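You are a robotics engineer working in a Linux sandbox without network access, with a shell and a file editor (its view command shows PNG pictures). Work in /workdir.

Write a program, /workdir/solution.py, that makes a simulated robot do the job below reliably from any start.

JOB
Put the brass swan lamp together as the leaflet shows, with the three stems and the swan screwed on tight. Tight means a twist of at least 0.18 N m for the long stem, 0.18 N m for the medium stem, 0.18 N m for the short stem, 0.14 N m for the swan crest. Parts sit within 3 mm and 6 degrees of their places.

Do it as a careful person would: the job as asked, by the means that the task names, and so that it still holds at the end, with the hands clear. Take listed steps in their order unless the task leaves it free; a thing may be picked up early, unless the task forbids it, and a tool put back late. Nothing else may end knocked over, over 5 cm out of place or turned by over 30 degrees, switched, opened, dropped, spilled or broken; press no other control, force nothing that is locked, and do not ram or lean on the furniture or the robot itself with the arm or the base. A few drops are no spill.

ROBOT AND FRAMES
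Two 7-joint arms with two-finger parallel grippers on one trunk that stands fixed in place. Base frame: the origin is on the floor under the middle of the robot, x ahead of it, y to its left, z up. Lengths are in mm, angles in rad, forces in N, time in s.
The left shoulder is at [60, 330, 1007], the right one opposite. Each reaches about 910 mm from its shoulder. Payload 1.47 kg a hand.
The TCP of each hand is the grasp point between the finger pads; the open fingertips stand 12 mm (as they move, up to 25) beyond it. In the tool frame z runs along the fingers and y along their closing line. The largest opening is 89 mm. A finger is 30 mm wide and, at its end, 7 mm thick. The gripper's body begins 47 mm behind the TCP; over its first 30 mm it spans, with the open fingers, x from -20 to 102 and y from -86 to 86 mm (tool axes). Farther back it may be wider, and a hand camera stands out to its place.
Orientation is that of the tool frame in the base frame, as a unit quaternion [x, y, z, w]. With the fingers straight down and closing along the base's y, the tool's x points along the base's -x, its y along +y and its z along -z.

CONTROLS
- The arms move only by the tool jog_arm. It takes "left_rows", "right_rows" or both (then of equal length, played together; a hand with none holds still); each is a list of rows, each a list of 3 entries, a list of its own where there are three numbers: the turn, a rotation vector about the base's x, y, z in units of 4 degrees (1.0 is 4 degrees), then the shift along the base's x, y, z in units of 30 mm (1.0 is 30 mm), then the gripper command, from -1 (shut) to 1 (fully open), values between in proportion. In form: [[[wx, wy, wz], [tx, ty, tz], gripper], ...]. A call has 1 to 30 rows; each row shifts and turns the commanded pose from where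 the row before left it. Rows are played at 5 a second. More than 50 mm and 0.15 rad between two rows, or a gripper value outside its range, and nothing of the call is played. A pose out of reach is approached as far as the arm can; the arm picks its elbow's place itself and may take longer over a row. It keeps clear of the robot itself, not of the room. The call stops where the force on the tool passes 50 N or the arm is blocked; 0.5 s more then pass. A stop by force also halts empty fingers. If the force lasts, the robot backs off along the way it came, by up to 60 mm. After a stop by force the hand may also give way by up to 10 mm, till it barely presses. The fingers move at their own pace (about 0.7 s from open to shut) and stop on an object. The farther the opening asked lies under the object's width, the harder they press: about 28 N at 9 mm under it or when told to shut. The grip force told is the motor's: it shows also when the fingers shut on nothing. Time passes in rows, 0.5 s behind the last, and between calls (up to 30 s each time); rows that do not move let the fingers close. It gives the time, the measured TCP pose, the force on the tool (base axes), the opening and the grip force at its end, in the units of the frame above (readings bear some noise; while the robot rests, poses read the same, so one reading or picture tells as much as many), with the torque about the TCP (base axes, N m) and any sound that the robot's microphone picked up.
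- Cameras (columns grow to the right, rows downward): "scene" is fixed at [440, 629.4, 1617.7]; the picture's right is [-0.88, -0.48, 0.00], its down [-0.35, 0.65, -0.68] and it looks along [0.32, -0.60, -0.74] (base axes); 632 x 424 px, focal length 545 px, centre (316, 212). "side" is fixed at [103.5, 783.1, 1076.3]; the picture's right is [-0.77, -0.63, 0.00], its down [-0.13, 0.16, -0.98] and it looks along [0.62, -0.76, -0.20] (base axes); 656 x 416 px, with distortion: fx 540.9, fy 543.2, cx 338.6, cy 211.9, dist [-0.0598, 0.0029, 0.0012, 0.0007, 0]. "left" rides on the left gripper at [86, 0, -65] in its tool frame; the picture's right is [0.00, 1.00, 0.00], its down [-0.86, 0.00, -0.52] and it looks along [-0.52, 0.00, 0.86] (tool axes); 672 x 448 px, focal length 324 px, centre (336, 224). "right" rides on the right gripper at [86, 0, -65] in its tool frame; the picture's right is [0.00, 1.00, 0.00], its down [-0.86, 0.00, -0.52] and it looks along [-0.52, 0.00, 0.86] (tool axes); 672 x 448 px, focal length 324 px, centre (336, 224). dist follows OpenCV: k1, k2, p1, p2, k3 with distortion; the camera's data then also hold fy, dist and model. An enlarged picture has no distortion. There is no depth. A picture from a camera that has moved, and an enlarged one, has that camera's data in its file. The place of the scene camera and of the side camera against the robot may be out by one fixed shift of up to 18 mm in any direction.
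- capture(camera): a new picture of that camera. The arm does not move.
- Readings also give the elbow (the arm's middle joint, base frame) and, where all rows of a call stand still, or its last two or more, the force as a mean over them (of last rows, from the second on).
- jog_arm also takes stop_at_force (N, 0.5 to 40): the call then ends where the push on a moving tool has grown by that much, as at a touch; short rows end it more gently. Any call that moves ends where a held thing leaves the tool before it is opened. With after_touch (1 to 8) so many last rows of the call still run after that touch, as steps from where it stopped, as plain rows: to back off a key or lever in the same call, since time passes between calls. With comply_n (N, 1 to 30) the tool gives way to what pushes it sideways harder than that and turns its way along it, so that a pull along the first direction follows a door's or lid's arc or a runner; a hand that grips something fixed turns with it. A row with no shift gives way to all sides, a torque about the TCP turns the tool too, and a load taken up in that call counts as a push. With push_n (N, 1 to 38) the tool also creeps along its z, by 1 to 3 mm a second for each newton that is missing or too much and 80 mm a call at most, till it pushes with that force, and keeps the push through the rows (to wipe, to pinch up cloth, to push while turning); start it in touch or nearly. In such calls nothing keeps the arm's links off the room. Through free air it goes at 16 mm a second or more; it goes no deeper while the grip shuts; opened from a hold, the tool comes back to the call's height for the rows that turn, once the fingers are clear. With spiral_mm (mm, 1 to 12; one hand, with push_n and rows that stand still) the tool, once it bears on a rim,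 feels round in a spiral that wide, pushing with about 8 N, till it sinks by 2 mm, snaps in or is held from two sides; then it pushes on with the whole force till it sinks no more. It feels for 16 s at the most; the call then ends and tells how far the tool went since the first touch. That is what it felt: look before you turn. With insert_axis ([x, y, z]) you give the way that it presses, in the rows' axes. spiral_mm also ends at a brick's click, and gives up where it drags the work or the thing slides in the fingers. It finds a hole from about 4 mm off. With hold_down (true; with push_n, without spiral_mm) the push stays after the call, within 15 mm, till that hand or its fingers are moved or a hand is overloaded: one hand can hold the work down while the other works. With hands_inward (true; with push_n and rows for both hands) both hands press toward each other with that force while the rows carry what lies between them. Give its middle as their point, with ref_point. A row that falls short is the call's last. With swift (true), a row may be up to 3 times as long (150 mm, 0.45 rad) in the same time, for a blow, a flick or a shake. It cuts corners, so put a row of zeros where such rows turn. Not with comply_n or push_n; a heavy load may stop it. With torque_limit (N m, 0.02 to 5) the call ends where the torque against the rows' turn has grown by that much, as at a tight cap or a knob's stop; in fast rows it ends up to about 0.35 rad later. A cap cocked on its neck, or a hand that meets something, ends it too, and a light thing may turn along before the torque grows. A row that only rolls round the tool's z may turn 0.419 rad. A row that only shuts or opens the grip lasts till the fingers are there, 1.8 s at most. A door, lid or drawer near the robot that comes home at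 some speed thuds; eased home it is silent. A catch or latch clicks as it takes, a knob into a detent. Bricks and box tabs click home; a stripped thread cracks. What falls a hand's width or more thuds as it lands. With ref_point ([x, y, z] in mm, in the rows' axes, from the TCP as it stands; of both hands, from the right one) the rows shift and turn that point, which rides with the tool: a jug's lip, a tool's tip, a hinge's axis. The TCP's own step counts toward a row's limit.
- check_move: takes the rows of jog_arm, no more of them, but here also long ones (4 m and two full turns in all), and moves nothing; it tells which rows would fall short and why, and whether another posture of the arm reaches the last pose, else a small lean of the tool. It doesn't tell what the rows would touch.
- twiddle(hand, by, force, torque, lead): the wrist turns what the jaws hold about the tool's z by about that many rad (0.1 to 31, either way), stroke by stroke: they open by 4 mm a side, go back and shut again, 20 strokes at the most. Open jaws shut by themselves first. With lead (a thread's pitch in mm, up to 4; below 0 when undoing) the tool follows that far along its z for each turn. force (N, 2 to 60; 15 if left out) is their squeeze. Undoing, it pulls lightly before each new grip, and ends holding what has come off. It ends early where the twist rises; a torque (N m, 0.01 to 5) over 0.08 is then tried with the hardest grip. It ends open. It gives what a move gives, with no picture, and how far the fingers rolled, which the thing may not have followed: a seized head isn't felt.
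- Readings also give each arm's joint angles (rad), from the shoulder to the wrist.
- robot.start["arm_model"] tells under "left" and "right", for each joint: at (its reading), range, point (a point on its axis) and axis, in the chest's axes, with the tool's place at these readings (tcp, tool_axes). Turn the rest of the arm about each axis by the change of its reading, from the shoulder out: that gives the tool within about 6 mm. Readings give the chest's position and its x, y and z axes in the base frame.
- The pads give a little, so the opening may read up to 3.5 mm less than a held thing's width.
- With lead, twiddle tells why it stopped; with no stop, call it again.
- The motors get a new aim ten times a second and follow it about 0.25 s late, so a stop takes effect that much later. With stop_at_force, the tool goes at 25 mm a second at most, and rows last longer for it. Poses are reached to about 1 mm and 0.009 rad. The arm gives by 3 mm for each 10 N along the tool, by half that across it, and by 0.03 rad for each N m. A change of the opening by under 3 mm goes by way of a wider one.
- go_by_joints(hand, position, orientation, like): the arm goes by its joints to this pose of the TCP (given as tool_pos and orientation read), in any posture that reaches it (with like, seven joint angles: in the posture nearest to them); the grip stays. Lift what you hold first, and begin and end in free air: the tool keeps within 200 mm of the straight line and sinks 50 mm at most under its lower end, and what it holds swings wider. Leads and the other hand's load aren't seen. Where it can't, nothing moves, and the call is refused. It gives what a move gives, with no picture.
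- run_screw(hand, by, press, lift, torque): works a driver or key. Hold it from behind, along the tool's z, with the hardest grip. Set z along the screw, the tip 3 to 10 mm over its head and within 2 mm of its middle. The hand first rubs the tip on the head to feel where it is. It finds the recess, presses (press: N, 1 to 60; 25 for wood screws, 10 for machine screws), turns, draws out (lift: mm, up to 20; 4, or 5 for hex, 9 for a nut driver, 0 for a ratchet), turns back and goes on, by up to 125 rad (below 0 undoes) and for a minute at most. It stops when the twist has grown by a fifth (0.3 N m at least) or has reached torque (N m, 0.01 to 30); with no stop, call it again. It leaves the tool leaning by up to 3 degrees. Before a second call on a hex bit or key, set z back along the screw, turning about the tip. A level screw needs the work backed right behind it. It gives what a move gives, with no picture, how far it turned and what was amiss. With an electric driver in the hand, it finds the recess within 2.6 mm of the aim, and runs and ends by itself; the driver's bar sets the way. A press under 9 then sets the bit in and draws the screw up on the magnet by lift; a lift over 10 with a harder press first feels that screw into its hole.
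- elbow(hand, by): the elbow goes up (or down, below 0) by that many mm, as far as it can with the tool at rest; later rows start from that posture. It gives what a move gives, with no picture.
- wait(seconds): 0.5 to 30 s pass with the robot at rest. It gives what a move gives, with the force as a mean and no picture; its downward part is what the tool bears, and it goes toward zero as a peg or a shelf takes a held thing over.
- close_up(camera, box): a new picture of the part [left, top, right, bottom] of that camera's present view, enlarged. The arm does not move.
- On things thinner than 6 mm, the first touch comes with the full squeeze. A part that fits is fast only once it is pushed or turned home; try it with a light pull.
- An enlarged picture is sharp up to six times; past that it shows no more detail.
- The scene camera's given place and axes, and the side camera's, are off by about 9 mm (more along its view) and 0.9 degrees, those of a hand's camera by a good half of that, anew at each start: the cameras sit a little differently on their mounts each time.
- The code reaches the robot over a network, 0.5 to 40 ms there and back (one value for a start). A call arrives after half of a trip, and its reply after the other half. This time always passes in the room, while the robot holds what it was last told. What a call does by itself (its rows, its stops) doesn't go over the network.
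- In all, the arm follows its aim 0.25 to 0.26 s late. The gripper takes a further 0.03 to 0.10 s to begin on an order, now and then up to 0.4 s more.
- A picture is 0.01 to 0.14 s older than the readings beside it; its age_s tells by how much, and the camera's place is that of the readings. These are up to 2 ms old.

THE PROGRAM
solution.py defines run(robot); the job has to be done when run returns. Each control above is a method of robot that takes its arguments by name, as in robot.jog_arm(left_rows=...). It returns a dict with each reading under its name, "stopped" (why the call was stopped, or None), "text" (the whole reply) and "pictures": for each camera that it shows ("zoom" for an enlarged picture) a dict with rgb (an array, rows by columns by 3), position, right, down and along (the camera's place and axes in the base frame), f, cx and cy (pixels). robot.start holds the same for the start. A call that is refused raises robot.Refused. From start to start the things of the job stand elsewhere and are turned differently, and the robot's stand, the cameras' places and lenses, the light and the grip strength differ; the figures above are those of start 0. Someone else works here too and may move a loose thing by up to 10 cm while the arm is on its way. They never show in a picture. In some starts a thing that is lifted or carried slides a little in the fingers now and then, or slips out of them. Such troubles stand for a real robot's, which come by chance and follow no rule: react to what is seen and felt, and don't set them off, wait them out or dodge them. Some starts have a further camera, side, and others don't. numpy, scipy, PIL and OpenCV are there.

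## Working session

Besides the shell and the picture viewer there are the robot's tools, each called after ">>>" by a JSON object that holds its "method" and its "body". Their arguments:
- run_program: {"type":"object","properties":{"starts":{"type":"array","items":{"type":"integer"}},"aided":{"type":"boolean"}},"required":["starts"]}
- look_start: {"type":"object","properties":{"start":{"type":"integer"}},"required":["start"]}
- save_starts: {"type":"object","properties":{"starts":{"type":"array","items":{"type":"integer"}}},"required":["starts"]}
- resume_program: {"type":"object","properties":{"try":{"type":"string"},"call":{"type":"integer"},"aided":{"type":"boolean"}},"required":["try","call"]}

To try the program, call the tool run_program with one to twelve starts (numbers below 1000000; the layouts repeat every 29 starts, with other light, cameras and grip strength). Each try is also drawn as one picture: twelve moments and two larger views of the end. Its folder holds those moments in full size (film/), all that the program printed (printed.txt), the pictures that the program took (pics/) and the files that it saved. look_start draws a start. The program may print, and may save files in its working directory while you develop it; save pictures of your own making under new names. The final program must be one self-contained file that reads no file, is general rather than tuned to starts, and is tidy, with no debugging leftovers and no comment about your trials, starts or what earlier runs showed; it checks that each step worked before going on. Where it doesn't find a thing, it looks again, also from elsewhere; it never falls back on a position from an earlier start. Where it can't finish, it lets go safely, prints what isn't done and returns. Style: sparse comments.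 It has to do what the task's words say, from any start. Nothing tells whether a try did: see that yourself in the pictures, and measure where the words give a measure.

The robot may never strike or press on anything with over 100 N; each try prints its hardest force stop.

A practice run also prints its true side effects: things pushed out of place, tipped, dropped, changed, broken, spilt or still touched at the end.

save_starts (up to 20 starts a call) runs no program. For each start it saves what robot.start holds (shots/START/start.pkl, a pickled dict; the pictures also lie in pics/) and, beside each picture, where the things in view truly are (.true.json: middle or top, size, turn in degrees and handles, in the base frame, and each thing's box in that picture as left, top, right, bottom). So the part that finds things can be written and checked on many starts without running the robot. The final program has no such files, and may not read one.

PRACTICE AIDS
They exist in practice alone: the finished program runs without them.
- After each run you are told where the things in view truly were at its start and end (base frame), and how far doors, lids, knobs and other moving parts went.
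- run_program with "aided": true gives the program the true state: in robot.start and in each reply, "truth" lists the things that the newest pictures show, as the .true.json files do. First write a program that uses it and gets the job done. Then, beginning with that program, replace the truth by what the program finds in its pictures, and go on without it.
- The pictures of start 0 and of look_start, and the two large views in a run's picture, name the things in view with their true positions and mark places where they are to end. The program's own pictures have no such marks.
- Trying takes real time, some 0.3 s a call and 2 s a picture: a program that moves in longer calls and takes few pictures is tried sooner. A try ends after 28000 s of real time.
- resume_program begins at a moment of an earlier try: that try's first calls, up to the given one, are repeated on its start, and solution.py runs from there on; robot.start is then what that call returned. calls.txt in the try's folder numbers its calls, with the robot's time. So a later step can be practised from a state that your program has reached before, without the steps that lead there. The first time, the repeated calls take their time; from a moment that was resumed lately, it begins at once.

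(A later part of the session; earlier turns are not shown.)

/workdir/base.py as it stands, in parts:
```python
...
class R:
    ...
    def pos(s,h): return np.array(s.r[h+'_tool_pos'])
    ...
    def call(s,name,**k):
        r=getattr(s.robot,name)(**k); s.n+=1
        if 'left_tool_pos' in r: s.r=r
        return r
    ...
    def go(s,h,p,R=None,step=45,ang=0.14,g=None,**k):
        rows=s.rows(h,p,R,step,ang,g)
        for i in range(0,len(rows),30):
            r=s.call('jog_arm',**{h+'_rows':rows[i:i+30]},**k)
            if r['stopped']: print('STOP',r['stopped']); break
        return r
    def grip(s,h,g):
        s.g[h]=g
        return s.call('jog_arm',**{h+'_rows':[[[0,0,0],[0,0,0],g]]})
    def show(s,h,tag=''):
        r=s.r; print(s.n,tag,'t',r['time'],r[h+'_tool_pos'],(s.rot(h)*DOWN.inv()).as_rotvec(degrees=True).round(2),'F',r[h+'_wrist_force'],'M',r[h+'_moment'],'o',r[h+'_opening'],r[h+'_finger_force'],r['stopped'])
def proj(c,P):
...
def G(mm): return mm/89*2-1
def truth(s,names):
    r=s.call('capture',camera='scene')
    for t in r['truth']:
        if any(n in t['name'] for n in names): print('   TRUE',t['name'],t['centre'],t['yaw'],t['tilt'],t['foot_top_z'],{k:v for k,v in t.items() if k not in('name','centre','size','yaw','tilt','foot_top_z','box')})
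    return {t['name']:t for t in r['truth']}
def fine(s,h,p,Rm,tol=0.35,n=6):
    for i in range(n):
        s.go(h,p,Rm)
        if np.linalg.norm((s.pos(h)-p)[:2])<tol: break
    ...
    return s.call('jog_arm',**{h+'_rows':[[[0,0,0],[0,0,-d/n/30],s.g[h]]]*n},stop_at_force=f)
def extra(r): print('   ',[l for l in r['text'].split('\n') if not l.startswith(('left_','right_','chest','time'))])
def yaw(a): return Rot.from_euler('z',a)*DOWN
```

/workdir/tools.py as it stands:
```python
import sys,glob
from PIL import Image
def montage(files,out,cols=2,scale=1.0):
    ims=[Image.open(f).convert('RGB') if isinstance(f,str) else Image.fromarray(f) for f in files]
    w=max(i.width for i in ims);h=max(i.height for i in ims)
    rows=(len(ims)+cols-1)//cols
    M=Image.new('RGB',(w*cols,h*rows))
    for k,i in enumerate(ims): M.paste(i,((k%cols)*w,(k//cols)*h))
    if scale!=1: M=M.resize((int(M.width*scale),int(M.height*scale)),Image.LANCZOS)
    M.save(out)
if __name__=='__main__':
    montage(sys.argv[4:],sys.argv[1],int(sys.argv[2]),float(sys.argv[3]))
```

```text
SLID five-spout oil bowl lift t 108.2 [-0.2 -6.  -0.3] 0 -87.0 25.9 25.9 28.2 [0.2, -0.3, -2.3]
SLID five-spout oil bowl carry t 113.2 [ 0.4 -6.  -0.1] 0 -87.0 25.9 25.9 27.4 [-0.1, -0.4, -2.4]
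ok short stem lift t 134.2 [ 0.1  0.9 -0.1] 1 41.0 21.4 21.4 27.5 [-0.1, -0.1, -0.3]
SLID short stem carry t 140.3 [0.5 0.6 2.3] 0 40.0 21.4 21.4 27.7 [-0.3, -0.7, -0.9]
ok swan crest lift t 157.9 [-0.8 -0.   0.6] 1 13.0 26.8 26.8 28.3 [-0.5, -0.6, -1.5]
Traceback (most recent call last):
  File "solution.py", line 90, in run
    snap(h,'heldzoom '+n,s.pos(h)+P-p0,45); rel('carry')
    ~~~~^^^^^^^^^^^^^^^^^^^^^^^^^^^^^^^^^^
  File "solution.py", line 57, in snap
    r=s.call('capture',camera=h) if P is None else zoom(s,h,handcam(s,h),P,half)
                                                   ~~~~^^^^^^^^^^^^^^^^^^^^^^^^^
  File "solution.py", line 37, in zoom
    return s.call('close_up',camera=cam,box=[int(u-hw),int(v-hh),int(u+hw),int(v+hh)])
           ~~~~~~^^^^^^^^^^^^^^^^^^^^^^^^^^^^^^^^^^^^^^^^^^^^^^^^^^^^^^^^^^^^^^^^^^^^^
  File "solution.py", line 10, in call
    r=getattr(s.robot,name)(**k); s.n+=1
Refused: 500 is not a number from 0 to 448

start 8: the program crashed; ended at 64 s after 52 calls; force stops 0; side effects: none; picture: runs/007_start8/film.png
truly, at the start (base frame, mm): lamp foot middle [546.0, 106.0, 789.0], turned -64.0 degrees; drip dish middle [747.0, 251.0, 767.0], turned -92.0 degrees; lotus collar middle [616.0, 347.0, 764.0], turned -92.0 degrees; five-spout oil bowl middle [726.0, -118.0, 769.0], turned -92.0 degrees; long stem middle [824.0, 68.0, 806.0], turned -45.0 degrees; medium stem middle [559.0, -83.0, 801.0], turned 25.0 degrees; short stem middle [609.0, -31.0, 779.0], turned -73.0 degrees; swan crest middle [740.0, -250.0, 785.0], turned 36.0 degrees; green felt board middle [674.0, 74.0, 753.0], turned -92.0 degrees
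truly, at the end (base frame, mm): lamp foot middle [546.0, 106.0, 789.0], turned -64.0 degrees; drip dish middle [746.0, 279.0, 767.0], turned -89.0 degrees; lotus collar middle [617.0, 348.0, 764.0], turned -91.0 degrees; five-spout oil bowl middle [726.0, -118.0, 769.0], turned -92.0 degrees; long stem middle [824.0, 68.0, 806.0], turned -45.0 degrees; medium stem middle [559.0, -83.0, 801.0], turned 25.0 degrees; short stem middle [609.0, -31.0, 779.0], turned -73.0 degrees; swan crest middle [740.0, -250.0, 785.0], turned 36.0 degrees
1.752, -0.433, 1.84, -2.815]
5 survey t 5.4 [567.4, 286.0, 1076.8] [ 0.12 28.96  0.12] F [0.0, 0.4, -0.3] M [-0.02, 0.02, -0.04] o 88.7 0.1 None
[3.009, -0.955, -2.133, 0.391, -0.674, 2.436, -2.819]
8 survey t 11.7 [417.7, -129.1, 1081.1] [-0.11 15.29 -0.23] F [0.0, -0.5, 0.5] M [0.07, 0.05, 0.0] o 88.7 0.0 None
[-1.368, -0.707, 1.283, 1.662, 0.654, 1.953, 3.061]
10 survey t 13.5 [441.4, -381.6, 1077.7] [ 0.11 14.82  0.23] F [-0.3, 0.4, -0.5] M [-0.05, 0.01, 0.01] o 88.7 0.1 None
[-1.742, -0.595, 1.223, 1.773, 0.415, 1.81, 2.552]
12 survey t 15.4 [566.0, -289.9, 1081.0] [-0.12 28.71  0.35] F [0.6, 0.0, -0.7] M [0.02, 0.04, -0.01] o 88.7 0.1 None
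[-2.899, -0.911, 2.332, 0.412, 0.597, 2.423, 3.028]
STOP stopped in row 3 (left hand): the held thing left the tool; the commanded pose is now the measured one
SLID drip dish lift t 27.4 [-26.2   2.5  16.7] 0 -89.0 0.0 0.0 22.4 [0.4, -0.6, 2.7]
    ["left joints allow a turn about the tool's z of: [1.396, -4.887]", 'stopped in row 3 (left hand): the held thing left the tool; the commanded pose is now the measured one']
SLID drip dish carry t 33.6 [-24.8   3.6 115.8] 0 -89.0 0.0 0.0 22.6 [0.2, 0.6, 1.1]
ok lotus collar lift t 49.2 [ 0.2 -0.5  0.1] 0 -91.0 47.7 47.7 27.8 [0.2, 0.1, -2.7]
ok lotus collar carry t 54.7 [-0.1 -0.9  0.1] 0 -91.0 47.7 47.7 27.9 [0.6, 0.6, -0.9]
Traceback (most recent call last):
  File "solution.py", line 77, in run
    snap(h,'zoom '+n,P,max(T[n]['size'][2]*0.55,T[n]['size'][0]*0.6,30))
    ~~~~^^^^^^^^^^^^^^^^^^^^^^^^^^^^^^^^^^^^^^^^^^^^^^^^^^^^^^^^^^^^^^^^
  File "solution.py", line 57, in snap
    r=s.call('capture',camera=h) if P is None else zoom(s,h,handcam(s,h),P,half)
                                                   ~~~~^^^^^^^^^^^^^^^^^^^^^^^^^
  File "solution.py", line 37, in zoom
    return s.call('close_up',camera=cam,box=[int(u-hw),int(v-hh),int(u+hw),int(v+hh)])
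           ~~~~~~^^^^^^^^^^^^^^^^^^^^^^^^^^^^^^^^^^^^^^^^^^^^^^^^^^^^^^^^^^^^^^^^^^^^^
  File "solution.py", line 10, in call
    r=getattr(s.robot,name)(**k); s.n+=1
Refused: -537 is not a number from 0 to 448

start 9: the program crashed; ended at 165 s after 135 calls; force stops 0; side effects: lamp swan is still touched; picture: runs/007_start9/film.png
truly, at the start (base frame, mm): lamp foot middle [701.0, -37.0, 789.0], turned 28.0 degrees; drip dish middle [681.0, 130.0, 767.0], turned -91.0 degrees; lotus collar middle [548.0, 223.0, 764.0], turned -91.0 degrees; five-spout oil bowl middle [668.0, -240.0, 769.0], turned -91.0 degrees; long stem middle [558.0, -90.0, 806.0], turned 88.0 degrees; medium stem middle [511.0, -27.0, 801.0], turned -65.0 degrees; short stem middle [558.0, -360.0, 779.0], turned -128.0 degrees; swan crest middle [500.0, -244.0, 785.0], turned -149.0 degrees; green felt board middle [612.0, -48.0, 753.0], turned -91.0 degrees
truly, at the end (base frame, mm): lamp foot middle [701.0, -37.0, 789.0], turned 28.0 degrees; drip dish middle [682.0, 130.0, 767.0], turned -92.0 degrees; lotus collar middle [548.0, 224.0, 764.0], turned -90.0 degrees; five-spout oil bowl middle [662.0, -239.0, 769.0], turned -82.0 degrees; long stem middle [560.0, -91.0, 806.0], turned 89.0 degrees; medium stem middle [511.0, -27.0, 801.0], turned -65.0 degrees; short stem middle [522.0, -352.0, 770.0], turned -98.0 degrees; swan crest middle [499.0, -245.0, 901.0], turned -149.0 degrees; green felt board middle [612.0, -48.0, 753.0], turned -91.0 degrees
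92.0 26.0 26.0 28.3 [-1.1, -0.1, -3.3]
ok drip dish carry t 33.6 [-0.   0.5 -0.6] 0 -92.0 26.0 26.0 28.2 [0.4, 0.3, -2.3]
ok long stem lift t 52.8 [ 0.2  0.4 -0.4] 0 88.0 29.1 29.1 28.0 [0.7, -0.5, -4.1]
ok long stem carry t 55.3 [-0.1  0.2  0.7] 1 88.0 29.1 29.1 28.0 [-0.3, -0.7, -4.4]
ok lotus collar lift t 73.7 [-0.3 -0.3  0. ] 0 -91.0 48.3 48.3 28.1 [0.6, -0.5, -2.1]
SLID lotus collar carry t 77.4 [-0.4 -0.6  5.7] 1 -90.0 48.3 47.6 27.4 [0.0, 0.0, -1.6]
ok medium stem lift t 97.2 [-0.5  0.3  0. ] 0 -65.0 27.2 27.2 27.7 [-0.5, 0.3, -2.2]
ok medium stem carry t 99.5 [ 0.2  0.7 -0.6] 0 -65.0 27.2 27.2 27.9 [1.2, -0.7, -1.5]
SLID five-spout oil bowl lift t 119.5 [ 3.7 -5.6  0.2] 0 -85.0 26.1 26.1 28.2 [0.3, -0.5, -1.5]
SLID five-spout oil bowl carry t 124.5 [ 3.1 -4.9 -0.2] 0 -85.0 26.1 26.1 28.0 [0.6, 0.6, -2.0]
STOP stopped in row 6 (right hand): the held thing left the tool; the commanded pose is now the measured one
SLID short stem lift t 142.7 [  7.7 -36.4 124.6] 95 -98.0 22.1 0.0 22.4 [-0.1, 0.2, 0.9]
    ["right joints allow a turn about the tool's z of: [4.538, -2.094]", 'stopped in row 6 (right hand): the held thing left the tool; the commanded pose is now the measured one']
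SLID short stem carry t 149.0 [  8.3 -35.4 125. ] 95 -98.0 22.1 0.0 22.5 [1.1, 0.0, -0.2]
ok swan crest lift t 161.6 [ 0.5  0.5 -0.7] 0 -149.0 26.8 26.8 28.2 [-0.6, -0.4, -0.6]
Traceback (most recent call last):
  File "solution.py", line 90, in run
    snap(h,'heldzoom '+n,s.pos(h)+P-p0,45); rel('carry')
    ~~~~^^^^^^^^^^^^^^^^^^^^^^^^^^^^^^^^^^
  File "solution.py", line 57, in snap
    r=s.call('capture',camera=h) if P is None else zoom(s,h,handcam(s,h),P,half)
                                                   ~~~~^^^^^^^^^^^^^^^^^^^^^^^^^
  File "solution.py", line 37, in zoom
    return s.call('close_up',camera=cam,box=[int(u-hw),int(v-hh),int(u+hw),int(v+hh)])
           ~~~~~~^^^^^^^^^^^^^^^^^^^^^^^^^^^^^^^^^^^^^^^^^^^^^^^^^^^^^^^^^^^^^^^^^^^^^
  File "solution.py", line 10, in call
    r=getattr(s.robot,name)(**k); s.n+=1
Refused: 504 is not a number from 0 to 448

start 10: the program crashed; ended at 176 s after 137 calls; force stops 0; side effects: lamp swan is still touched; picture: runs/007_start10/film.png
truly, at the start (base frame, mm): lamp foot middle [496.0, -112.0, 789.0], turned -11.0 degrees; drip dish middle [677.0, 141.0, 767.0], turned -88.0 degrees; lotus collar middle [539.0, 226.0, 764.0], turned -88.0 degrees; five-spout oil bowl middle [686.0, -229.0, 769.0], turned -88.0 degrees; long stem middle [487.0, 24.0, 806.0], turned 60.0 degrees; medium stem middle [608.0, -441.0, 801.0], turned -123.0 degrees; short stem middle [752.0, -354.0, 779.0], turned -133.0 degrees; swan crest middle [519.0, -275.0, 785.0], turned 23.0 degrees; green felt board middle [619.0, -41.0, 753.0], turned -88.0 degrees
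truly, at the end (base frame, mm): lamp foot middle [496.0, -112.0, 789.0], turned -11.0 degrees; drip dish middle [677.0, 141.0, 767.0], turned -88.0 degrees; lotus collar middle [540.0, 226.0, 764.0], turned -88.0 degrees; five-spout oil bowl middle [681.0, -235.0, 769.0], turned -93.0 degrees; long stem middle [487.0, 24.0, 806.0], turned 60.0 degrees; medium stem middle [608.0, -441.0, 801.0], turned -124.0 degrees; short stem middle [752.0, -353.0, 779.0], turned -134.0 degrees; swan crest middle [518.0, -276.0, 899.0], turned 23.0 degrees; green felt board middle [619.0, -41.0, 753.0], turned -88.0 degrees
.04, 0.02] o 88.8 0.0 None
[1.618, -0.761, -1.189, 1.747, -0.576, 1.932, -2.665]
12 survey t 12.9 [566.6, -289.1, 1080.0] [ 0.12 28.85 -0.35] F [-1.0, -0.6, 0.5] M [0.02, 0.01, 0.03] o 88.8 0.0 None
[3.025, -0.915, -2.34, 0.408, -0.506, 2.409, -2.861]
ok drip dish lift t 24.6 [-0.  -0.5  0.2] 1 -88.0 26.0 26.0 27.9 [-0.1, 1.0, -2.6]
ok drip dish carry t 29.2 [ 0.2  0.6 -0.5] 0 -88.0 26.0 26.0 27.8 [0.6, -0.3, -2.3]
ok long stem lift t 47.8 [0.1 1.  0. ] 0 60.0 29.5 29.5 28.1 [0.5, -0.2, -4.7]
ok long stem carry t 50.5 [-0.1  0.7 -0.4] 0 60.0 29.5 29.5 27.9 [0.5, 0.6, -4.6]
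ok lotus collar lift t 71.8 [-1.1  0.2 -0.2] 1 -89.0 47.8 47.8 27.6 [0.2, 1.0, -2.5]
ok lotus collar carry t 75.3 [0.  0.1 0.6] 0 -89.0 47.8 47.8 28.1 [0.2, 0.4, -1.0]
ok medium stem lift t 92.1 [ 0.2  0.1 -0.3] 0 -123.0 27.4 27.4 28.6 [-0.5, 0.6, -1.2]
ok medium stem carry t 99.4 [ 0.3  0.3 -0.5] 0 -123.0 27.4 27.4 27.5 [-0.2, 0.3, -2.4]
SLID five-spout oil bowl lift t 117.5 [-10.   -5.   -1.4] 3 -93.0 26.3 26.3 28.3 [-0.6, 0.4, -2.5]
SLID five-spout oil bowl carry t 122.6 [-10.1  -4.5  -0.9] 2 -93.0 26.3 26.3 28.1 [0.3, -0.3, -2.3]
SLID short stem lift t 143.3 [ 1.5 -1.2 -0.2] 1 -134.0 21.7 21.7 27.9 [0.2, -0.1, -1.4]
ok short stem carry t 150.7 [ 0.2 -1.3 -0.1] 1 -133.0 21.7 21.7 27.9 [-0.7, -0.3, -0.7]
ok swan crest lift t 171.5 [-0.   0.3  0. ] 1 22.0 26.7 26.7 27.7 [-1.6, 0.3, -1.6]
Traceback (most recent call last):
  File "solution.py", line 90, in run
    snap(h,'heldzoom '+n,s.pos(h)+P-p0,45); rel('carry')
    ~~~~^^^^^^^^^^^^^^^^^^^^^^^^^^^^^^^^^^
  File "solution.py", line 57, in snap
    r=s.call('capture',camera=h) if P is None else zoom(s,h,handcam(s,h),P,half)
                                                   ~~~~^^^^^^^^^^^^^^^^^^^^^^^^^
  File "solution.py", line 37, in zoom
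    return s.call('close_up',camera=cam,box=[int(u-hw),int(v-hh),int(u+hw),int(v+hh)])
           ~~~~~~^^^^^^^^^^^^^^^^^^^^^^^^^^^^^^^^^^^^^^^^^^^^^^^^^^^^^^^^^^^^^^^^^^^^^
  File "solution.py", line 10, in call
    r=getattr(s.robot,name)(**k); s.n+=1
Refused: 501 is not a number from 0 to 448

start 11: the program crashed; ended at 150 s after 115 calls; force stops 0; side effects: lamp swan is still touched; picture: runs/007_start11/film.png
truly, at the start (base frame, mm): lamp foot middle [515.0, 213.0, 789.0], turned 111.0 degrees; drip dish middle [673.0, 310.0, 767.0], turned -88.0 degrees; lotus collar middle [535.0, 395.0, 764.0], turned -88.0 degrees; five-spout oil bowl middle [680.0, -60.0, 769.0], turned -88.0 degrees; long stem middle [505.0, 456.0, 806.0], turned -87.0 degrees; medium stem middle [761.0, -30.0, 801.0], turned 126.0 degrees; short stem middle [714.0, -264.0, 779.0], turned 60.0 degrees; swan crest middle [526.0, 53.0, 785.0], turned 25.0 degrees; green felt board middle [614.0, 128.0, 753.0], turned -88.0 degrees
truly, at the end (base frame, mm): lamp foot middle [515.0, 213.0, 789.0], turned 111.0 degrees; drip dish middle [673.0, 310.0, 767.0], turned -88.0 degrees; lotus collar middle [535.0, 396.0, 764.0], turned -90.0 degrees; five-spout oil bowl middle [674.0, -61.0, 769.0], turned -88.0 degrees; long stem middle [504.0, 457.0, 806.0], turned -88.0 degrees; medium stem middle [761.0, -30.0, 801.0], turned 126.0 degrees; short stem middle [714.0, -265.0, 779.0], turned 60.0 degrees; swan crest middle [525.0, 52.0, 900.0], turned 25.0 degrees; green felt board middle [614.0, 128.0, 753.0], turned -88.0 degrees
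 M [0.0, 0.0, 0.01] o 89.1 0.0 None
[0.311, -0.028, 0.127, 1.719, 0.11, 1.684, -2.707]
10 survey t 12.6 [440.5, -377.8, 1081.2] [ 0.11 15.06  0.11] F [0.6, 0.9, 1.1] M [-0.06, -0.04, 0.02] o 89.1 0.0 None
[1.169, -0.255, -1.122, 1.78, -0.204, 1.738, -3.061]
12 survey t 15.3 [565.8, -288.5, 1079.2] [ 0.23 29.18 -0.35] F [0.3, -0.5, 0.1] M [0.02, -0.01, 0.02] o 89.1 0.1 None
[3.035, -0.876, -2.498, 0.457, -0.374, 2.375, -2.887]
ok drip dish lift t 27.8 [-0.2  0.2  0. ] 0 -88.0 26.2 26.2 28.5 [-0.2, -0.7, -2.5]
ok drip dish carry t 33.5 [0.5 0.1 0.3] 0 -89.0 26.2 26.2 27.5 [0.6, -0.2, -2.2]
ok long stem lift t 51.0 [-0.4 -0.  -0.6] 1 -88.0 29.1 29.1 28.2 [0.1, -0.9, -3.8]
ok long stem carry t 58.1 [-0.7  0.2 -0.4] 1 -88.0 29.1 29.1 28.0 [0.1, -0.6, -4.0]
ok lotus collar lift t 76.2 [-0.  -0.1 -0.5] 0 -89.0 48.2 48.2 27.7 [0.4, 0.4, -2.2]
ok lotus collar carry t 82.2 [-0.3  0.3  0. ] 1 -89.0 48.2 48.2 28.0 [-0.1, -0.8, -1.5]
SLID five-spout oil bowl lift t 100.0 [-1.  -6.  -1.6] 0 -88.0 25.8 25.8 27.7 [0.2, -0.3, -1.5]
SLID five-spout oil bowl carry t 104.3 [-0.1 -6.6 -1.6] 0 -88.0 25.8 25.8 28.0 [-0.4, 0.5, -2.3]
ok short stem lift t 121.8 [-0.4  0.  -0.6] 1 60.0 21.7 21.7 28.2 [0.0, -0.6, -2.4]
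ok short stem carry t 127.4 [-0.2 -0.  -1.2] 1 60.0 21.7 21.7 28.1 [-1.3, 0.4, -0.7]
ok swan crest lift t 147.2 [ 0.3  0.7 -0.1] 0 25.0 26.6 26.6 28.8 [0.4, 0.4, -0.4]
Traceback (most recent call last):
  File "solution.py", line 90, in run
    snap(h,'heldzoom '+n,s.pos(h)+P-p0,45); rel('carry')
    ~~~~^^^^^^^^^^^^^^^^^^^^^^^^^^^^^^^^^^
  File "solution.py", line 57, in snap
    r=s.call('capture',camera=h) if P is None else zoom(s,h,handcam(s,h),P,half)
                                                   ~~~~^^^^^^^^^^^^^^^^^^^^^^^^^
  File "solution.py", line 37, in zoom
    return s.call('close_up',camera=cam,box=[int(u-hw),int(v-hh),int(u+hw),int(v+hh)])
           ~~~~~~^^^^^^^^^^^^^^^^^^^^^^^^^^^^^^^^^^^^^^^^^^^^^^^^^^^^^^^^^^^^^^^^^^^^^
  File "solution.py", line 10, in call
    r=getattr(s.robot,name)(**k); s.n+=1
Refused: 506 is not a number from 0 to 448

start 12: the program crashed; ended at 164 s after 135 calls; force stops 0; side effects: lamp swan is still touched; picture: runs/007_start12/film.png
truly, at the start (base frame, mm): lamp foot middle [637.0, 0.0, 789.0], turned -94.0 degrees; drip dish middle [639.0, 143.0, 767.0], turned -92.0 degrees; lotus collar middle [508.0, 237.0, 764.0], turned -92.0 degrees; five-spout oil bowl middle [622.0, -227.0, 769.0], turned -92.0 degrees; long stem middle [451.0, -87.0, 806.0], turned -95.0 degrees; medium stem middle [721.0, -110.0, 801.0], turned -14.0 degrees; short stem middle [515.0, -18.0, 779.0], turned -120.0 degrees; swan crest middle [445.0, -329.0, 785.0], turned 97.0 degrees; green felt board middle [568.0, -35.0, 753.0], turned -92.0 degrees
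truly, at the end (base frame, mm): lamp foot middle [637.0, 0.0, 789.0], turned -94.0 degrees; drip dish middle [639.0, 143.0, 767.0], turned -92.0 degrees; lotus collar middle [507.0, 238.0, 764.0], turned -90.0 degrees; five-spout oil bowl middle [615.0, -226.0, 769.0], turned -94.0 degrees; long stem middle [451.0, -87.0, 806.0], turned -93.0 degrees; medium stem middle [721.0, -112.0, 801.0], turned -13.0 degrees; short stem middle [515.0, -17.0, 779.0], turned -121.0 degrees; swan crest middle [444.0, -329.0, 901.0], turned 98.0 degrees; green felt board middle [568.0, -35.0, 753.0], turned -92.0 degrees
eld thing left the tool; the commanded pose is now the measured one
SLID drip dish lift t 26.8 [  1.5   0.4 109.1] 0 -92.0 25.9 0.0 21.3 [-0.5, 0.3, 1.8]
    ["left joints allow a turn about the tool's z of: [1.745, -4.887]", 'stopped in row 6 (left hand): the held thing left the tool; the commanded pose is now the measured one']
SLID drip dish carry t 30.5 [ -1.2  -1.1 115. ] 0 -92.0 25.9 0.0 21.1 [0.2, -0.8, 0.0]
ok long stem lift t 44.1 [ 0.3 -0.5 -0.2] 0 -95.0 29.4 29.4 28.2 [-1.1, 0.3, -4.1]
ok long stem carry t 46.6 [ 0.1  0.2 -0.5] 0 -95.0 29.4 29.4 27.3 [-0.2, -0.2, -4.0]
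ok lotus collar lift t 66.2 [-0.2 -0.2 -0.2] 1 -92.0 48.1 48.1 28.3 [0.7, 0.0, -1.9]
ok lotus collar carry t 69.6 [-0.4 -0.  -0. ] 1 -91.0 48.1 48.1 27.8 [0.5, 0.0, -1.5]
ok medium stem lift t 87.3 [-0.9  0.2  0.8] 0 -13.0 27.3 27.3 28.0 [0.3, 0.0, -3.1]
SLID medium stem carry t 92.1 [-1.6 -0.4  1.2] 1 -13.0 27.3 27.3 27.4 [0.6, -0.1, -2.2]
SLID five-spout oil bowl lift t 114.8 [ 0.6 -5.4 -0.4] 0 -91.0 26.1 26.1 28.0 [0.2, 0.4, -2.2]
SLID five-spout oil bowl carry t 119.4 [ 0.7 -6.   2.2] 0 -95.0 26.1 26.1 28.1 [0.0, 0.4, -1.3]
ok short stem lift t 136.9 [ 0.5 -0.  -0.5] 0 -121.0 21.9 21.9 28.3 [-0.7, -0.8, -2.3]
ok short stem carry t 139.6 [-0.2 -0.2 -0.8] 0 -121.0 21.9 21.9 27.7 [-0.4, -0.5, -1.2]
ok swan crest lift t 158.7 [-0.3  0.1 -0.4] 1 98.0 26.8 26.8 27.8 [-0.2, 0.3, -1.4]
Traceback (most recent call last):
  File "solution.py", line 90, in run
    snap(h,'heldzoom '+n,s.pos(h)+P-p0,45); rel('carry')
    ~~~~^^^^^^^^^^^^^^^^^^^^^^^^^^^^^^^^^^
  File "solution.py", line 57, in snap
    r=s.call('capture',camera=h) if P is None else zoom(s,h,handcam(s,h),P,half)
                                                   ~~~~^^^^^^^^^^^^^^^^^^^^^^^^^
  File "solution.py", line 37, in zoom
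    return s.call('close_up',camera=cam,box=[int(u-hw),int(v-hh),int(u+hw),int(v+hh)])
           ~~~~~~^^^^^^^^^^^^^^^^^^^^^^^^^^^^^^^^^^^^^^^^^^^^^^^^^^^^^^^^^^^^^^^^^^^^^
  File "solution.py", line 10, in call
    r=getattr(s.robot,name)(**k); s.n+=1
Refused: 505 is not a number from 0 to 448
```

```bash
cd /workdir; ls runs; grep -E "SLID|MOVED|STOP|^    \[" runs/00[7-9]*/printed.txt runs/01*/printed.txt | cut -c1-330
```

```text
003_start0
004_start0
005_start0
006_start0
007_start1
007_start10
007_start11
007_start12
007_start2
007_start3
007_start4
007_start5
007_start6
007_start7
007_start8
007_start9
runs/007_start1/printed.txt:SLID drip dish carry t 31.3 [ 0.6 -0.2  2. ] 0 -95.0 26.1 26.1 28.1 [0.4, -0.7, -2.3]
runs/007_start1/printed.txt:SLID long stem carry t 52.1 [-4.3  0.4 -0.1] 0 -13.0 29.0 29.0 27.5 [-0.4, -0.2, -5.1]
runs/007_start1/printed.txt:SLID lotus collar lift t 70.6 [  0.5  -1.2 116.1] 0 -90.0 47.6 37.3 0.1 [1.0, 0.7, -0.1]
runs/007_start1/printed.txt:STOP stopped in row 3 (left hand): the held thing left the tool; the commanded pose is now the measured one
runs/007_start1/printed.txt:    ["left joints allow a turn about the tool's z of: [1.222, -5.585]", 'stopped in row 3 (left hand): the held thing left the tool; the commanded pose is now the measured one']
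runs/007_start1/printed.txt:SLID lotus collar carry t 72.5 [  0.3  -0.3 114.6] 0 -90.0 47.6 0.1 20.9 [0.5, 1.1, -0.4]
runs/007_start1/printed.txt:SLID medium stem lift t 85.0 [ 1.7 -0.5  1. ] 0 167.0 27.2 27.2 27.9 [-0.2, 0.3, -1.6]
runs/007_start1/printed.txt:SLID medium stem carry t 88.1 [ 1.3 -0.7  1.5] 0 167.0 27.2 27.2 28.0 [0.6, 0.0, -1.5]
runs/007_start1/printed.txt:SLID five-spout oil bowl lift t 107.7 [ 1.1 -5.4 -0.3] 0 -92.0 26.1 26.1 27.9 [-0.3, -0.3, -1.9]
runs/007_start1/printed.txt:SLID five-spout oil bowl carry t 110.5 [ 1.4 -5.1  0.8] 0 -95.0 26.1 26.1 27.4 [0.2, -0.5, -2.4]
runs/007_start1/printed.txt:STOP stopped in row 6 (right hand): the held thing left the tool; the commanded pose is now the measured one
runs/007_start1/printed.txt:SLID short stem lift t 128.5 [ 0.6  1.  98.3] 0 97.0 22.2 0.0 22.3 [-0.3, -1.0, 0.9]
runs/007_start1/printed.txt:    ["right joints allow a turn about the tool's z of: [5.411, -1.396]", 'stopped in row 6 (right hand): the held thing left the tool; the commanded pose is now the measured one']
runs/007_start1/printed.txt:SLID short stem carry t 133.2 [ -1.    2.4 112.7] 0 97.0 22.2 0.0 23.3 [0.4, 0.6, -1.1]
runs/007_start10/printed.txt:SLID five-spout oil bowl lift t 117.5 [-10.   -5.   -1.4] 3 -93.0 26.3 26.3 28.3 [-0.6, 0.4, -2.5]
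runs/007_start10/printed.txt:SLID five-spout oil bowl carry t 122.6 [-10.1  -4.5  -0.9] 2 -93.0 26.3 26.3 28.1 [0.3, -0.3, -2.3]
runs/007_start10/printed.txt:SLID short stem lift t 143.3 [ 1.5 -1.2 -0.2] 1 -134.0 21.7 21.7 27.9 [0.2, -0.1, -1.4]
runs/007_start11/printed.txt:SLID five-spout oil bowl lift t 100.0 [-1.  -6.  -1.6] 0 -88.0 25.8 25.8 27.7 [0.2, -0.3, -1.5]
runs/007_start11/printed.txt:SLID five-spout oil bowl carry t 104.3 [-0.1 -6.6 -1.6] 0 -88.0 25.8 25.8 28.0 [-0.4, 0.5, -2.3]
runs/007_start12/printed.txt:STOP stopped in row 6 (left hand): the held thing left the tool; the commanded pose is now the measured one
runs/007_start12/printed.txt:SLID drip dish lift t 26.8 [  1.5   0.4 109.1] 0 -92.0 25.9 0.0 21.3 [-0.5, 0.3, 1.8]
runs/007_start12/printed.txt:    ["left joints allow a turn about the tool's z of: [1.745, -4.887]", 'stopped in row 6 (left hand): the held thing left the tool; the commanded pose is now the measured one']
runs/007_start12/printed.txt:SLID drip dish carry t 30.5 [ -1.2  -1.1 115. ] 0 -92.0 25.9 0.0 21.1 [0.2, -0.8, 0.0]
runs/007_start12/printed.txt:SLID medium stem carry t 92.1 [-1.6 -0.4  1.2] 1 -13.0 27.3 27.3 27.4 [0.6, -0.1, -2.2]
runs/007_start12/printed.txt:SLID five-spout oil bowl lift t 114.8 [ 0.6 -5.4 -0.4] 0 -91.0 26.1 26.1 28.0 [0.2, 0.4, -2.2]
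runs/007_start12/printed.txt:SLID five-spout oil bowl carry t 119.4 [ 0.7 -6.   2.2] 0 -95.0 26.1 26.1 28.1 [0.0, 0.4, -1.3]
runs/007_start2/printed.txt:SLID five-spout oil bowl lift t 111.5 [-0.3 -6.2 -0.4] 0 -90.0 26.0 26.0 27.6 [0.6, -0.2, -3.1]
runs/007_start2/printed.txt:SLID five-spout oil bowl carry t 118.0 [-0.6 -5.5  0.4] 0 -90.0 26.0 26.0 28.3 [-0.8, 0.0, -1.9]
runs/007_start3/printed.txt:SLID drip dish lift t 26.5 [ 1.3 -2.5  0.2] 0 -90.0 26.1 26.1 26.1 [-0.6, 0.8, -1.9]
runs/007_start3/printed.txt:SLID drip dish carry t 30.2 [ 0.6 -2.1  0.8] 0 -90.0 26.1 26.1 26.7 [0.6, 0.5, -3.3]
runs/007_start3/printed.txt:STOP stopped in row 6 (left hand): the held thing left the tool; the commanded pose is now the measured one
runs/007_start3/printed.txt:SLID lotus collar lift t 73.1 [-6.   2.4 79.7] 0 -86.0 47.4 0.2 20.6 [0.4, 1.2, 0.7]
runs/007_start3/printed.txt:    ["left joints allow a turn about the tool's z of: [1.571, -5.061]", 'stopped in row 6 (left hand): the held thing left the tool; the commanded pose is now the measured one']
runs/007_start3/printed.txt:SLID lotus collar carry t 76.0 [ -7.2  -0.9 112.2] 0 -86.0 47.4 0.2 21.0 [0.0, 0.1, 0.0]
runs/007_start3/printed.txt:SLID five-spout oil bowl lift t 111.6 [-0.6 -7.7  0.3] 1 -92.0 26.1 26.1 25.6 [0.5, 0.1, -2.9]
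runs/007_start3/printed.txt:SLID five-spout oil bowl carry t 116.5 [-0.3 -6.9  0.3] 0 -92.0 26.1 26.1 25.5 [-0.6, 0.2, -2.9]
runs/007_start4/printed.txt:SLID drip dish carry t 32.5 [-0.3  0.3  2. ] 0 -94.0 25.7 25.7 27.9 [0.0, 1.0, -2.5]
runs/007_start4/printed.txt:STOP stopped in row 6 (right hand): the held thing left the tool; the commanded pose is now the measured one
runs/007_start4/printed.txt:SLID five-spout oil bowl lift t 121.3 [ -1.6  -5.1 114.4] 0 -95.0 26.0 0.3 22.9 [-0.3, 0.3, -0.6]
runs/007_start4/printed.txt:    ["right joints allow a turn about the tool's z of: [4.887, -1.571]", 'stopped in row 6 (right hand): the held thing left the tool; the commanded pose is now the measured one']
runs/007_start4/printed.txt:STOP stopped in row 1 (right hand): the held thing left the tool; the commanded pose is now the measured one
runs/007_start4/printed.txt:    ["right joints allow a turn about the tool's z of: [4.887, -1.571]", 'stopped in row 1 (right hand): the held thing left the tool; the commanded pose is now the measured one']
runs/007_start4/printed.txt:SLID five-spout oil bowl carry t 122.7 [  0.7  -7.1 114.2] 0 -95.0 26.0 0.3 23.5 [-0.6, 0.0, -0.4]
runs/007_start5/printed.txt:SLID five-spout oil bowl lift t 115.2 [ 0.1 -7.  -0.3] 0 -91.0 26.0 26.0 28.4 [1.0, -0.6, -1.6]
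runs/007_start5/printed.txt:SLID five-spout oil bowl carry t 119.7 [-0.  -7.7  0.2] 0 -92.0 26.0 26.0 28.4 [0.3, 0.3, -1.4]
runs/007_start6/printed.txt:SLID lotus collar carry t 78.3 [-0.4 -1.4 -0.1] 0 -90.0 47.6 47.6 27.6 [-0.7, -0.5, -2.0]
runs/007_start6/printed.txt:SLID five-spout oil bowl lift t 120.2 [-1.9 -4.2 -0.7] 0 -90.0 25.8 25.8 27.6 [-0.5, -0.9, -2.1]
runs/007_start6/printed.txt:SLID five-spout oil bowl carry t 126.5 [-2.3 -4.4 -0.8] 0 -90.0 25.8 25.8 27.7 [0.0, 0.1, -2.2]
runs/007_start7/printed.txt:STOP stopped in row 6 (left hand): the held thing left the tool; the commanded pose is now the measured one
runs/007_start7/printed.txt:SLID long stem lift t 50.1 [  1.7   0.6 107.7] 0 -60.0 29.6 0.0 23.2 [-0.6, -0.5, -0.1]
runs/007_start7/printed.txt:    ["left joints allow a turn about the tool's z of: [1.92, -4.712]", 'stopped in row 6 (left hand): the held thing left the tool; the commanded pose is now the measured one']
runs/007_start7/printed.txt:SLID long stem carry t 51.6 [  2.8  -1.9 115.4] 0 -60.0 29.6 0.0 22.1 [-0.3, -1.1, -0.3]
runs/007_start7/printed.txt:SLID lotus collar lift t 66.7 [ 51.2  35.6 114.5] 0 -80.0 0.0 0.0 15.9 [0.0, -0.6, -0.6]
runs/007_start7/printed.txt:SLID lotus collar carry t 70.8 [ 53.9  35.5 117.4] 0 -80.0 0.0 0.0 16.0 [0.1, 0.5, -0.7]
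runs/007_start7/printed.txt:SLID five-spout oil bowl lift t 108.2 [-0.2 -6.  -0.3] 0 -87.0 25.9 25.9 28.2 [0.2, -0.3, -2.3]
runs/007_start7/printed.txt:SLID five-spout oil bowl carry t 113.2 [ 0.4 -6.  -0.1] 0 -87.0 25.9 25.9 27.4 [-0.1, -0.4, -2.4]
runs/007_start7/printed.txt:SLID short stem carry t 140.3 [0.5 0.6 2.3] 0 40.0 21.4 21.4 27.7 [-0.3, -0.7, -0.9]
runs/007_start8/printed.txt:STOP stopped in row 3 (left hand): the held thing left the tool; the commanded pose is now the measured one
runs/007_start8/printed.txt:SLID drip dish lift t 27.4 [-26.2   2.5  16.7] 0 -89.0 0.0 0.0 22.4 [0.4, -0.6, 2.7]
runs/007_start8/printed.txt:    ["left joints allow a turn about the tool's z of: [1.396, -4.887]", 'stopped in row 3 (left hand): the held thing left the tool; the commanded pose is now the measured one']
runs/007_start8/printed.txt:SLID drip dish carry t 33.6 [-24.8   3.6 115.8] 0 -89.0 0.0 0.0 22.6 [0.2, 0.6, 1.1]
runs/007_start9/printed.txt:SLID lotus collar carry t 77.4 [-0.4 -0.6  5.7] 1 -90.0 48.3 47.6 27.4 [0.0, 0.0, -1.6]
runs/007_start9/printed.txt:SLID five-spout oil bowl lift t 119.5 [ 3.7 -5.6  0.2] 0 -85.0 26.1 26.1 28.2 [0.3, -0.5, -1.5]
runs/007_start9/printed.txt:SLID five-spout oil bowl carry t 124.5 [ 3.1 -4.9 -0.2] 0 -85.0 26.1 26.1 28.0 [0.6, 0.6, -2.0]
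runs/007_start9/printed.txt:STOP stopped in row 6 (right hand): the held thing left the tool; the commanded pose is now the measured one
runs/007_start9/printed.txt:SLID short stem lift t 142.7 [  7.7 -36.4 124.6] 95 -98.0 22.1 0.0 22.4 [-0.1, 0.2, 0.9]
runs/007_start9/printed.txt:    ["right joints allow a turn about the tool's z of: [4.538, -2.094]", 'stopped in row 6 (right hand): the held thing left the tool; the commanded pose is now the measured one']
runs/007_start9/printed.txt:SLID short stem carry t 149.0 [  8.3 -35.4 125. ] 95 -98.0 22.1 0.0 22.5 [1.1, 0.0, -0.2]grep: runs/01*/printed.txt: No such file or directory
```

```bash
cd /workdir && ls runs/007_start9/pics | grep png | tr '\n' ' '; cd runs/007_start9/pics; f=($(ls *.png | grep -v ^000)); python3 ../../../tools.py ../../../tmp/a.png 4 0.62 ${f[@]:0:2} ${f[@]:3:2} ${f[@]:6:27}
```

```text
000_left.png 000_right.png 000_scene.png 000_side.png 002_left.png 004_left.png 007_left.png 010_right.png 013_right.png 015_right.png 019_left.png 020_zoom.png 027_left.png 031_zoom.png 041_right.png 042_zoom.png 049_right.png 053_zoom.png 062_left.png 063_zoom.png 071_left.png 075_zoom.png 086_right.png 087_zoom.png 095_right.png 098_zoom.png 109_right.png 110_zoom.png 119_right.png 122_zoom.png 131_right.png 132_zoom.png 140_right.png 143_zoom.png 149_right.png 150_zoom.png 157_right.png 
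```

View /workdir/tmp/a.png

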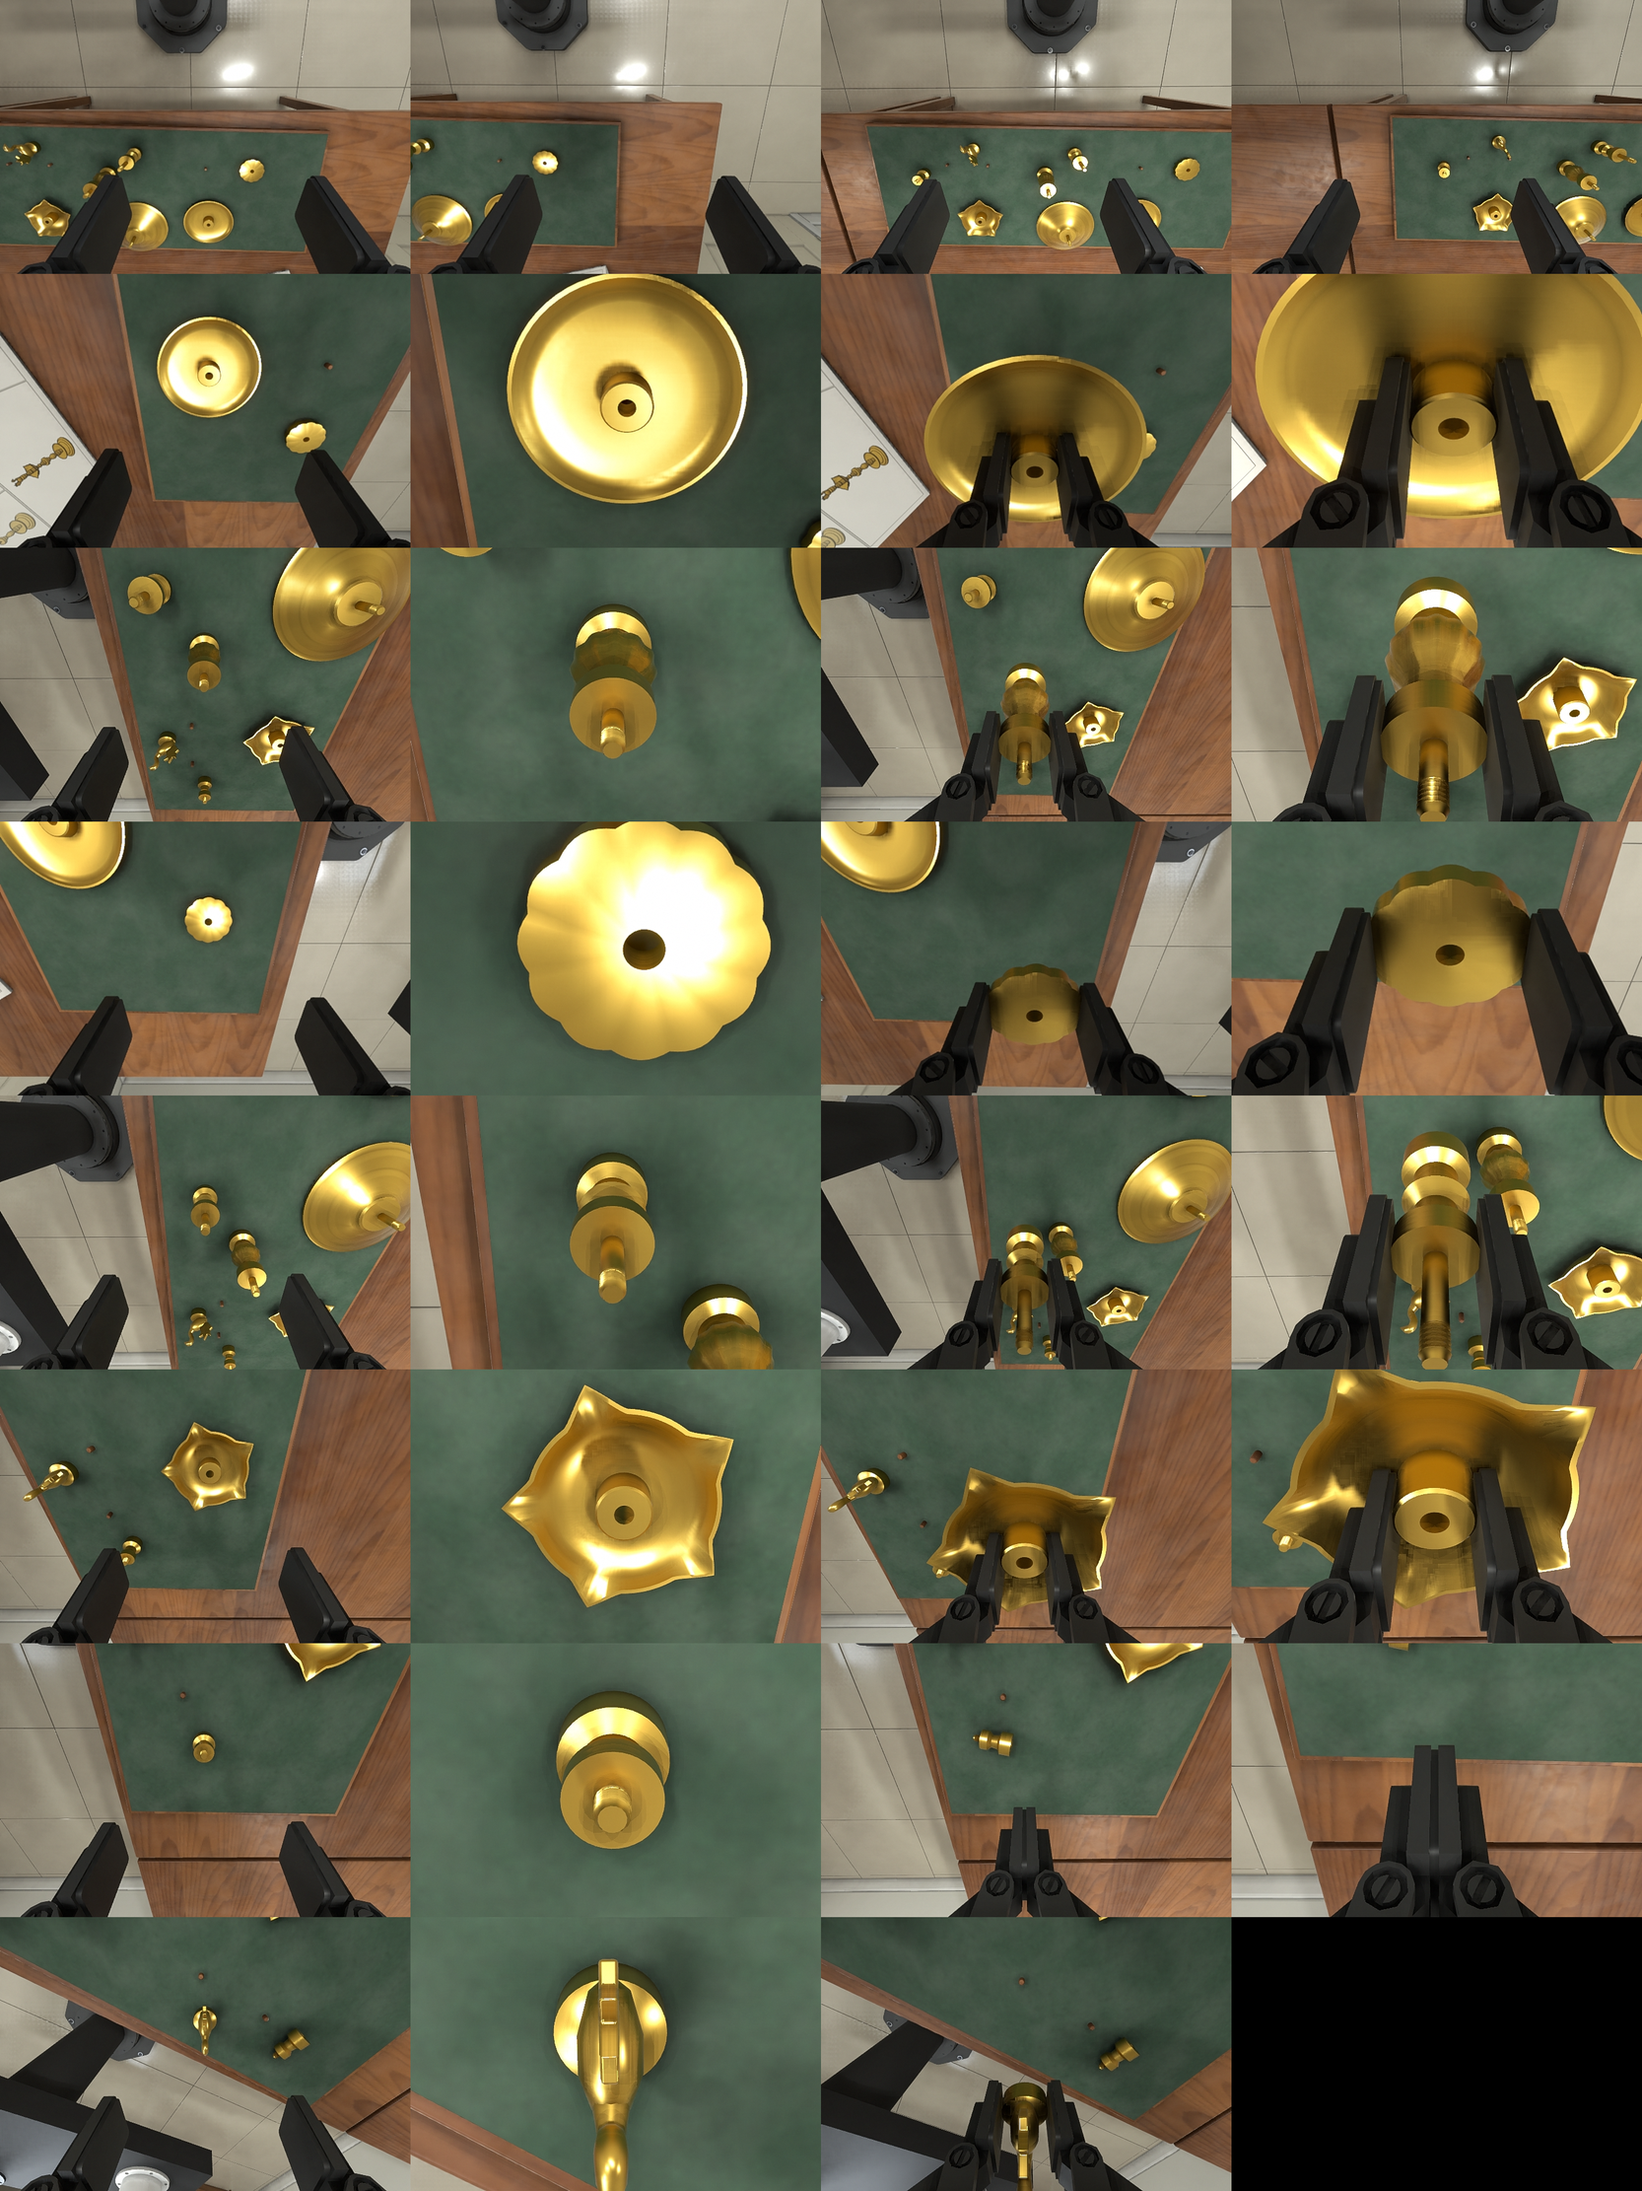

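```bash
cd /workdir && sed -i "s/box=\[int(u-hw),int(v-hh),int(u+hw),int(v+hh)\])/box=[max(0,int(u-hw)),max(0,int(v-hh)),min(int(2*c['cx'])-22*(cam=='side'),int(u+hw)),min(int(2*c['cy'])-8*(cam=='side'),int(v+hh))])/" base.py && sed -i "s/r\[h+'_finger_force'\],r\['stopped'\])/r[h+'_finger_force'],(r['stopped'] or '')[:80])/; s/if not l.startswith(('left_','right_','chest','time'))/if not l.startswith(('left','right','chest','time','stopped'))/" base.py && cat base.py > solution.py; cat >> solution.py <<'EOF'
def run(robot):
    s=R(robot); s.r=s.call('wait',seconds=0.5); h='left'; L=np.array([559,-67.7])
    s.go(h,s.pos(h)+[0,0,80],g=1)
    r=s.call('check_move',left_rows=[[[0,0,22],[0,5,0],1],[[0,0,0],[10,0,0],1]]); print(r['text'], list(r.keys()))
    r=s.call('check_move',left_rows=[[[0,0,22],[0,5,0],1]]); print(r['text'], list(r.keys()))
    def put(h,n,P,tip,w,top,a,screw):
        Rm=yaw(a)
        s.go(h,[P[0],P[1],max(950,s.pos(h)[2]) if n!='short' else 950],Rm,g=G(w+22)); s.go(h,[P[0],P[1],870],Rm)
        fine(s,h,[P[0],P[1],758+tip+24.5],Rm); s.grip(h,-1); s.show(h,'grip '+n); dz=s.pos(h)[2]-758
        s.go(h,[P[0],P[1],860],Rm,step=25); 
        Q=L+(np.array(P)-L)/np.linalg.norm(np.array(P)-L)*150
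        s.go(h,[*Q,top+dz+15],Rm,step=25); s.go(h,[*L,top+dz+15],Rm,step=25);fine(s,h,[*L,top+dz+3],Rm); s.show(h,'over'); truth(s,[n])
        r=s.call('jog_arm',**{h+'_rows':[[[0,0,0],[0,0,0],-1]]*3},push_n=5,spiral_mm=3); s.show(h,'spiral');extra(r); truth(s,[n,'foot'])
        s.call('wait',seconds=1); s.show(h,'wait')
        s.grip(h,G(w+15)); s.call('wait',seconds=3); truth(s,[n])
        p=s.pos(h)
        if screw and n!='swan':
            r=s.call('twiddle',hand=h,by=31,force=20,torque=0.45,lead=1.25); s.show(h,'tw'); extra(r); truth(s,['stem','foot','bowl'])
        if n=='swan':
            for k in range(9):
                s.grip(h,-1)
                r=s.call('jog_arm',right_rows=[[[0,0,-3],[0,0,-1.25/30/30],-1]]*15,torque_limit=0.12); s.show(h,'stroke'); extra(r); truth(s,[n])
                if r['stopped']: break
                s.grip(h,G(70)); s.call('jog_arm',right_rows=[[[0,0,4.5],[0,0,0],G(70)]]*10)
            for k in range(8):
                r=s.call('jog_arm',right_rows=[[[0,0,-0.4],[0,0,0],-1]]*4+[[[0,0,0],[0,0,0],-1]]*3); s.show(h,'tight'); extra(r); truth(s,[n])
            for tq in (0.3,0.4,0.5,0.6,0.8):
                r=s.call('twiddle',hand=h,by=0.5,force=40,torque=tq,lead=1.25); s.show(h,'tw%.1f'%tq); extra(r); truth(s,[n,'short','foot'])
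        s.go(h,s.pos(h)+[0,0,70])
    put('left','lotus',[615,241],1.5,50,907,1.57,0)
    put('left','medium',[707,44],41,28,907,1.57,1)
    s.go('left',[350,420,1080],yaw(1.57))
    put('right','bowl',[738,-219],7,25,984,-1.57,0)
    s.go('right',[600,-260,1060],yaw(-1.57))
    put('right','short',[783,-303],21,22,984,-1.57,1)
    put('right','swan',[550,-293],1.5,27,1018,np.radians(-25),1)
EOF
```

```text
(no output)
```

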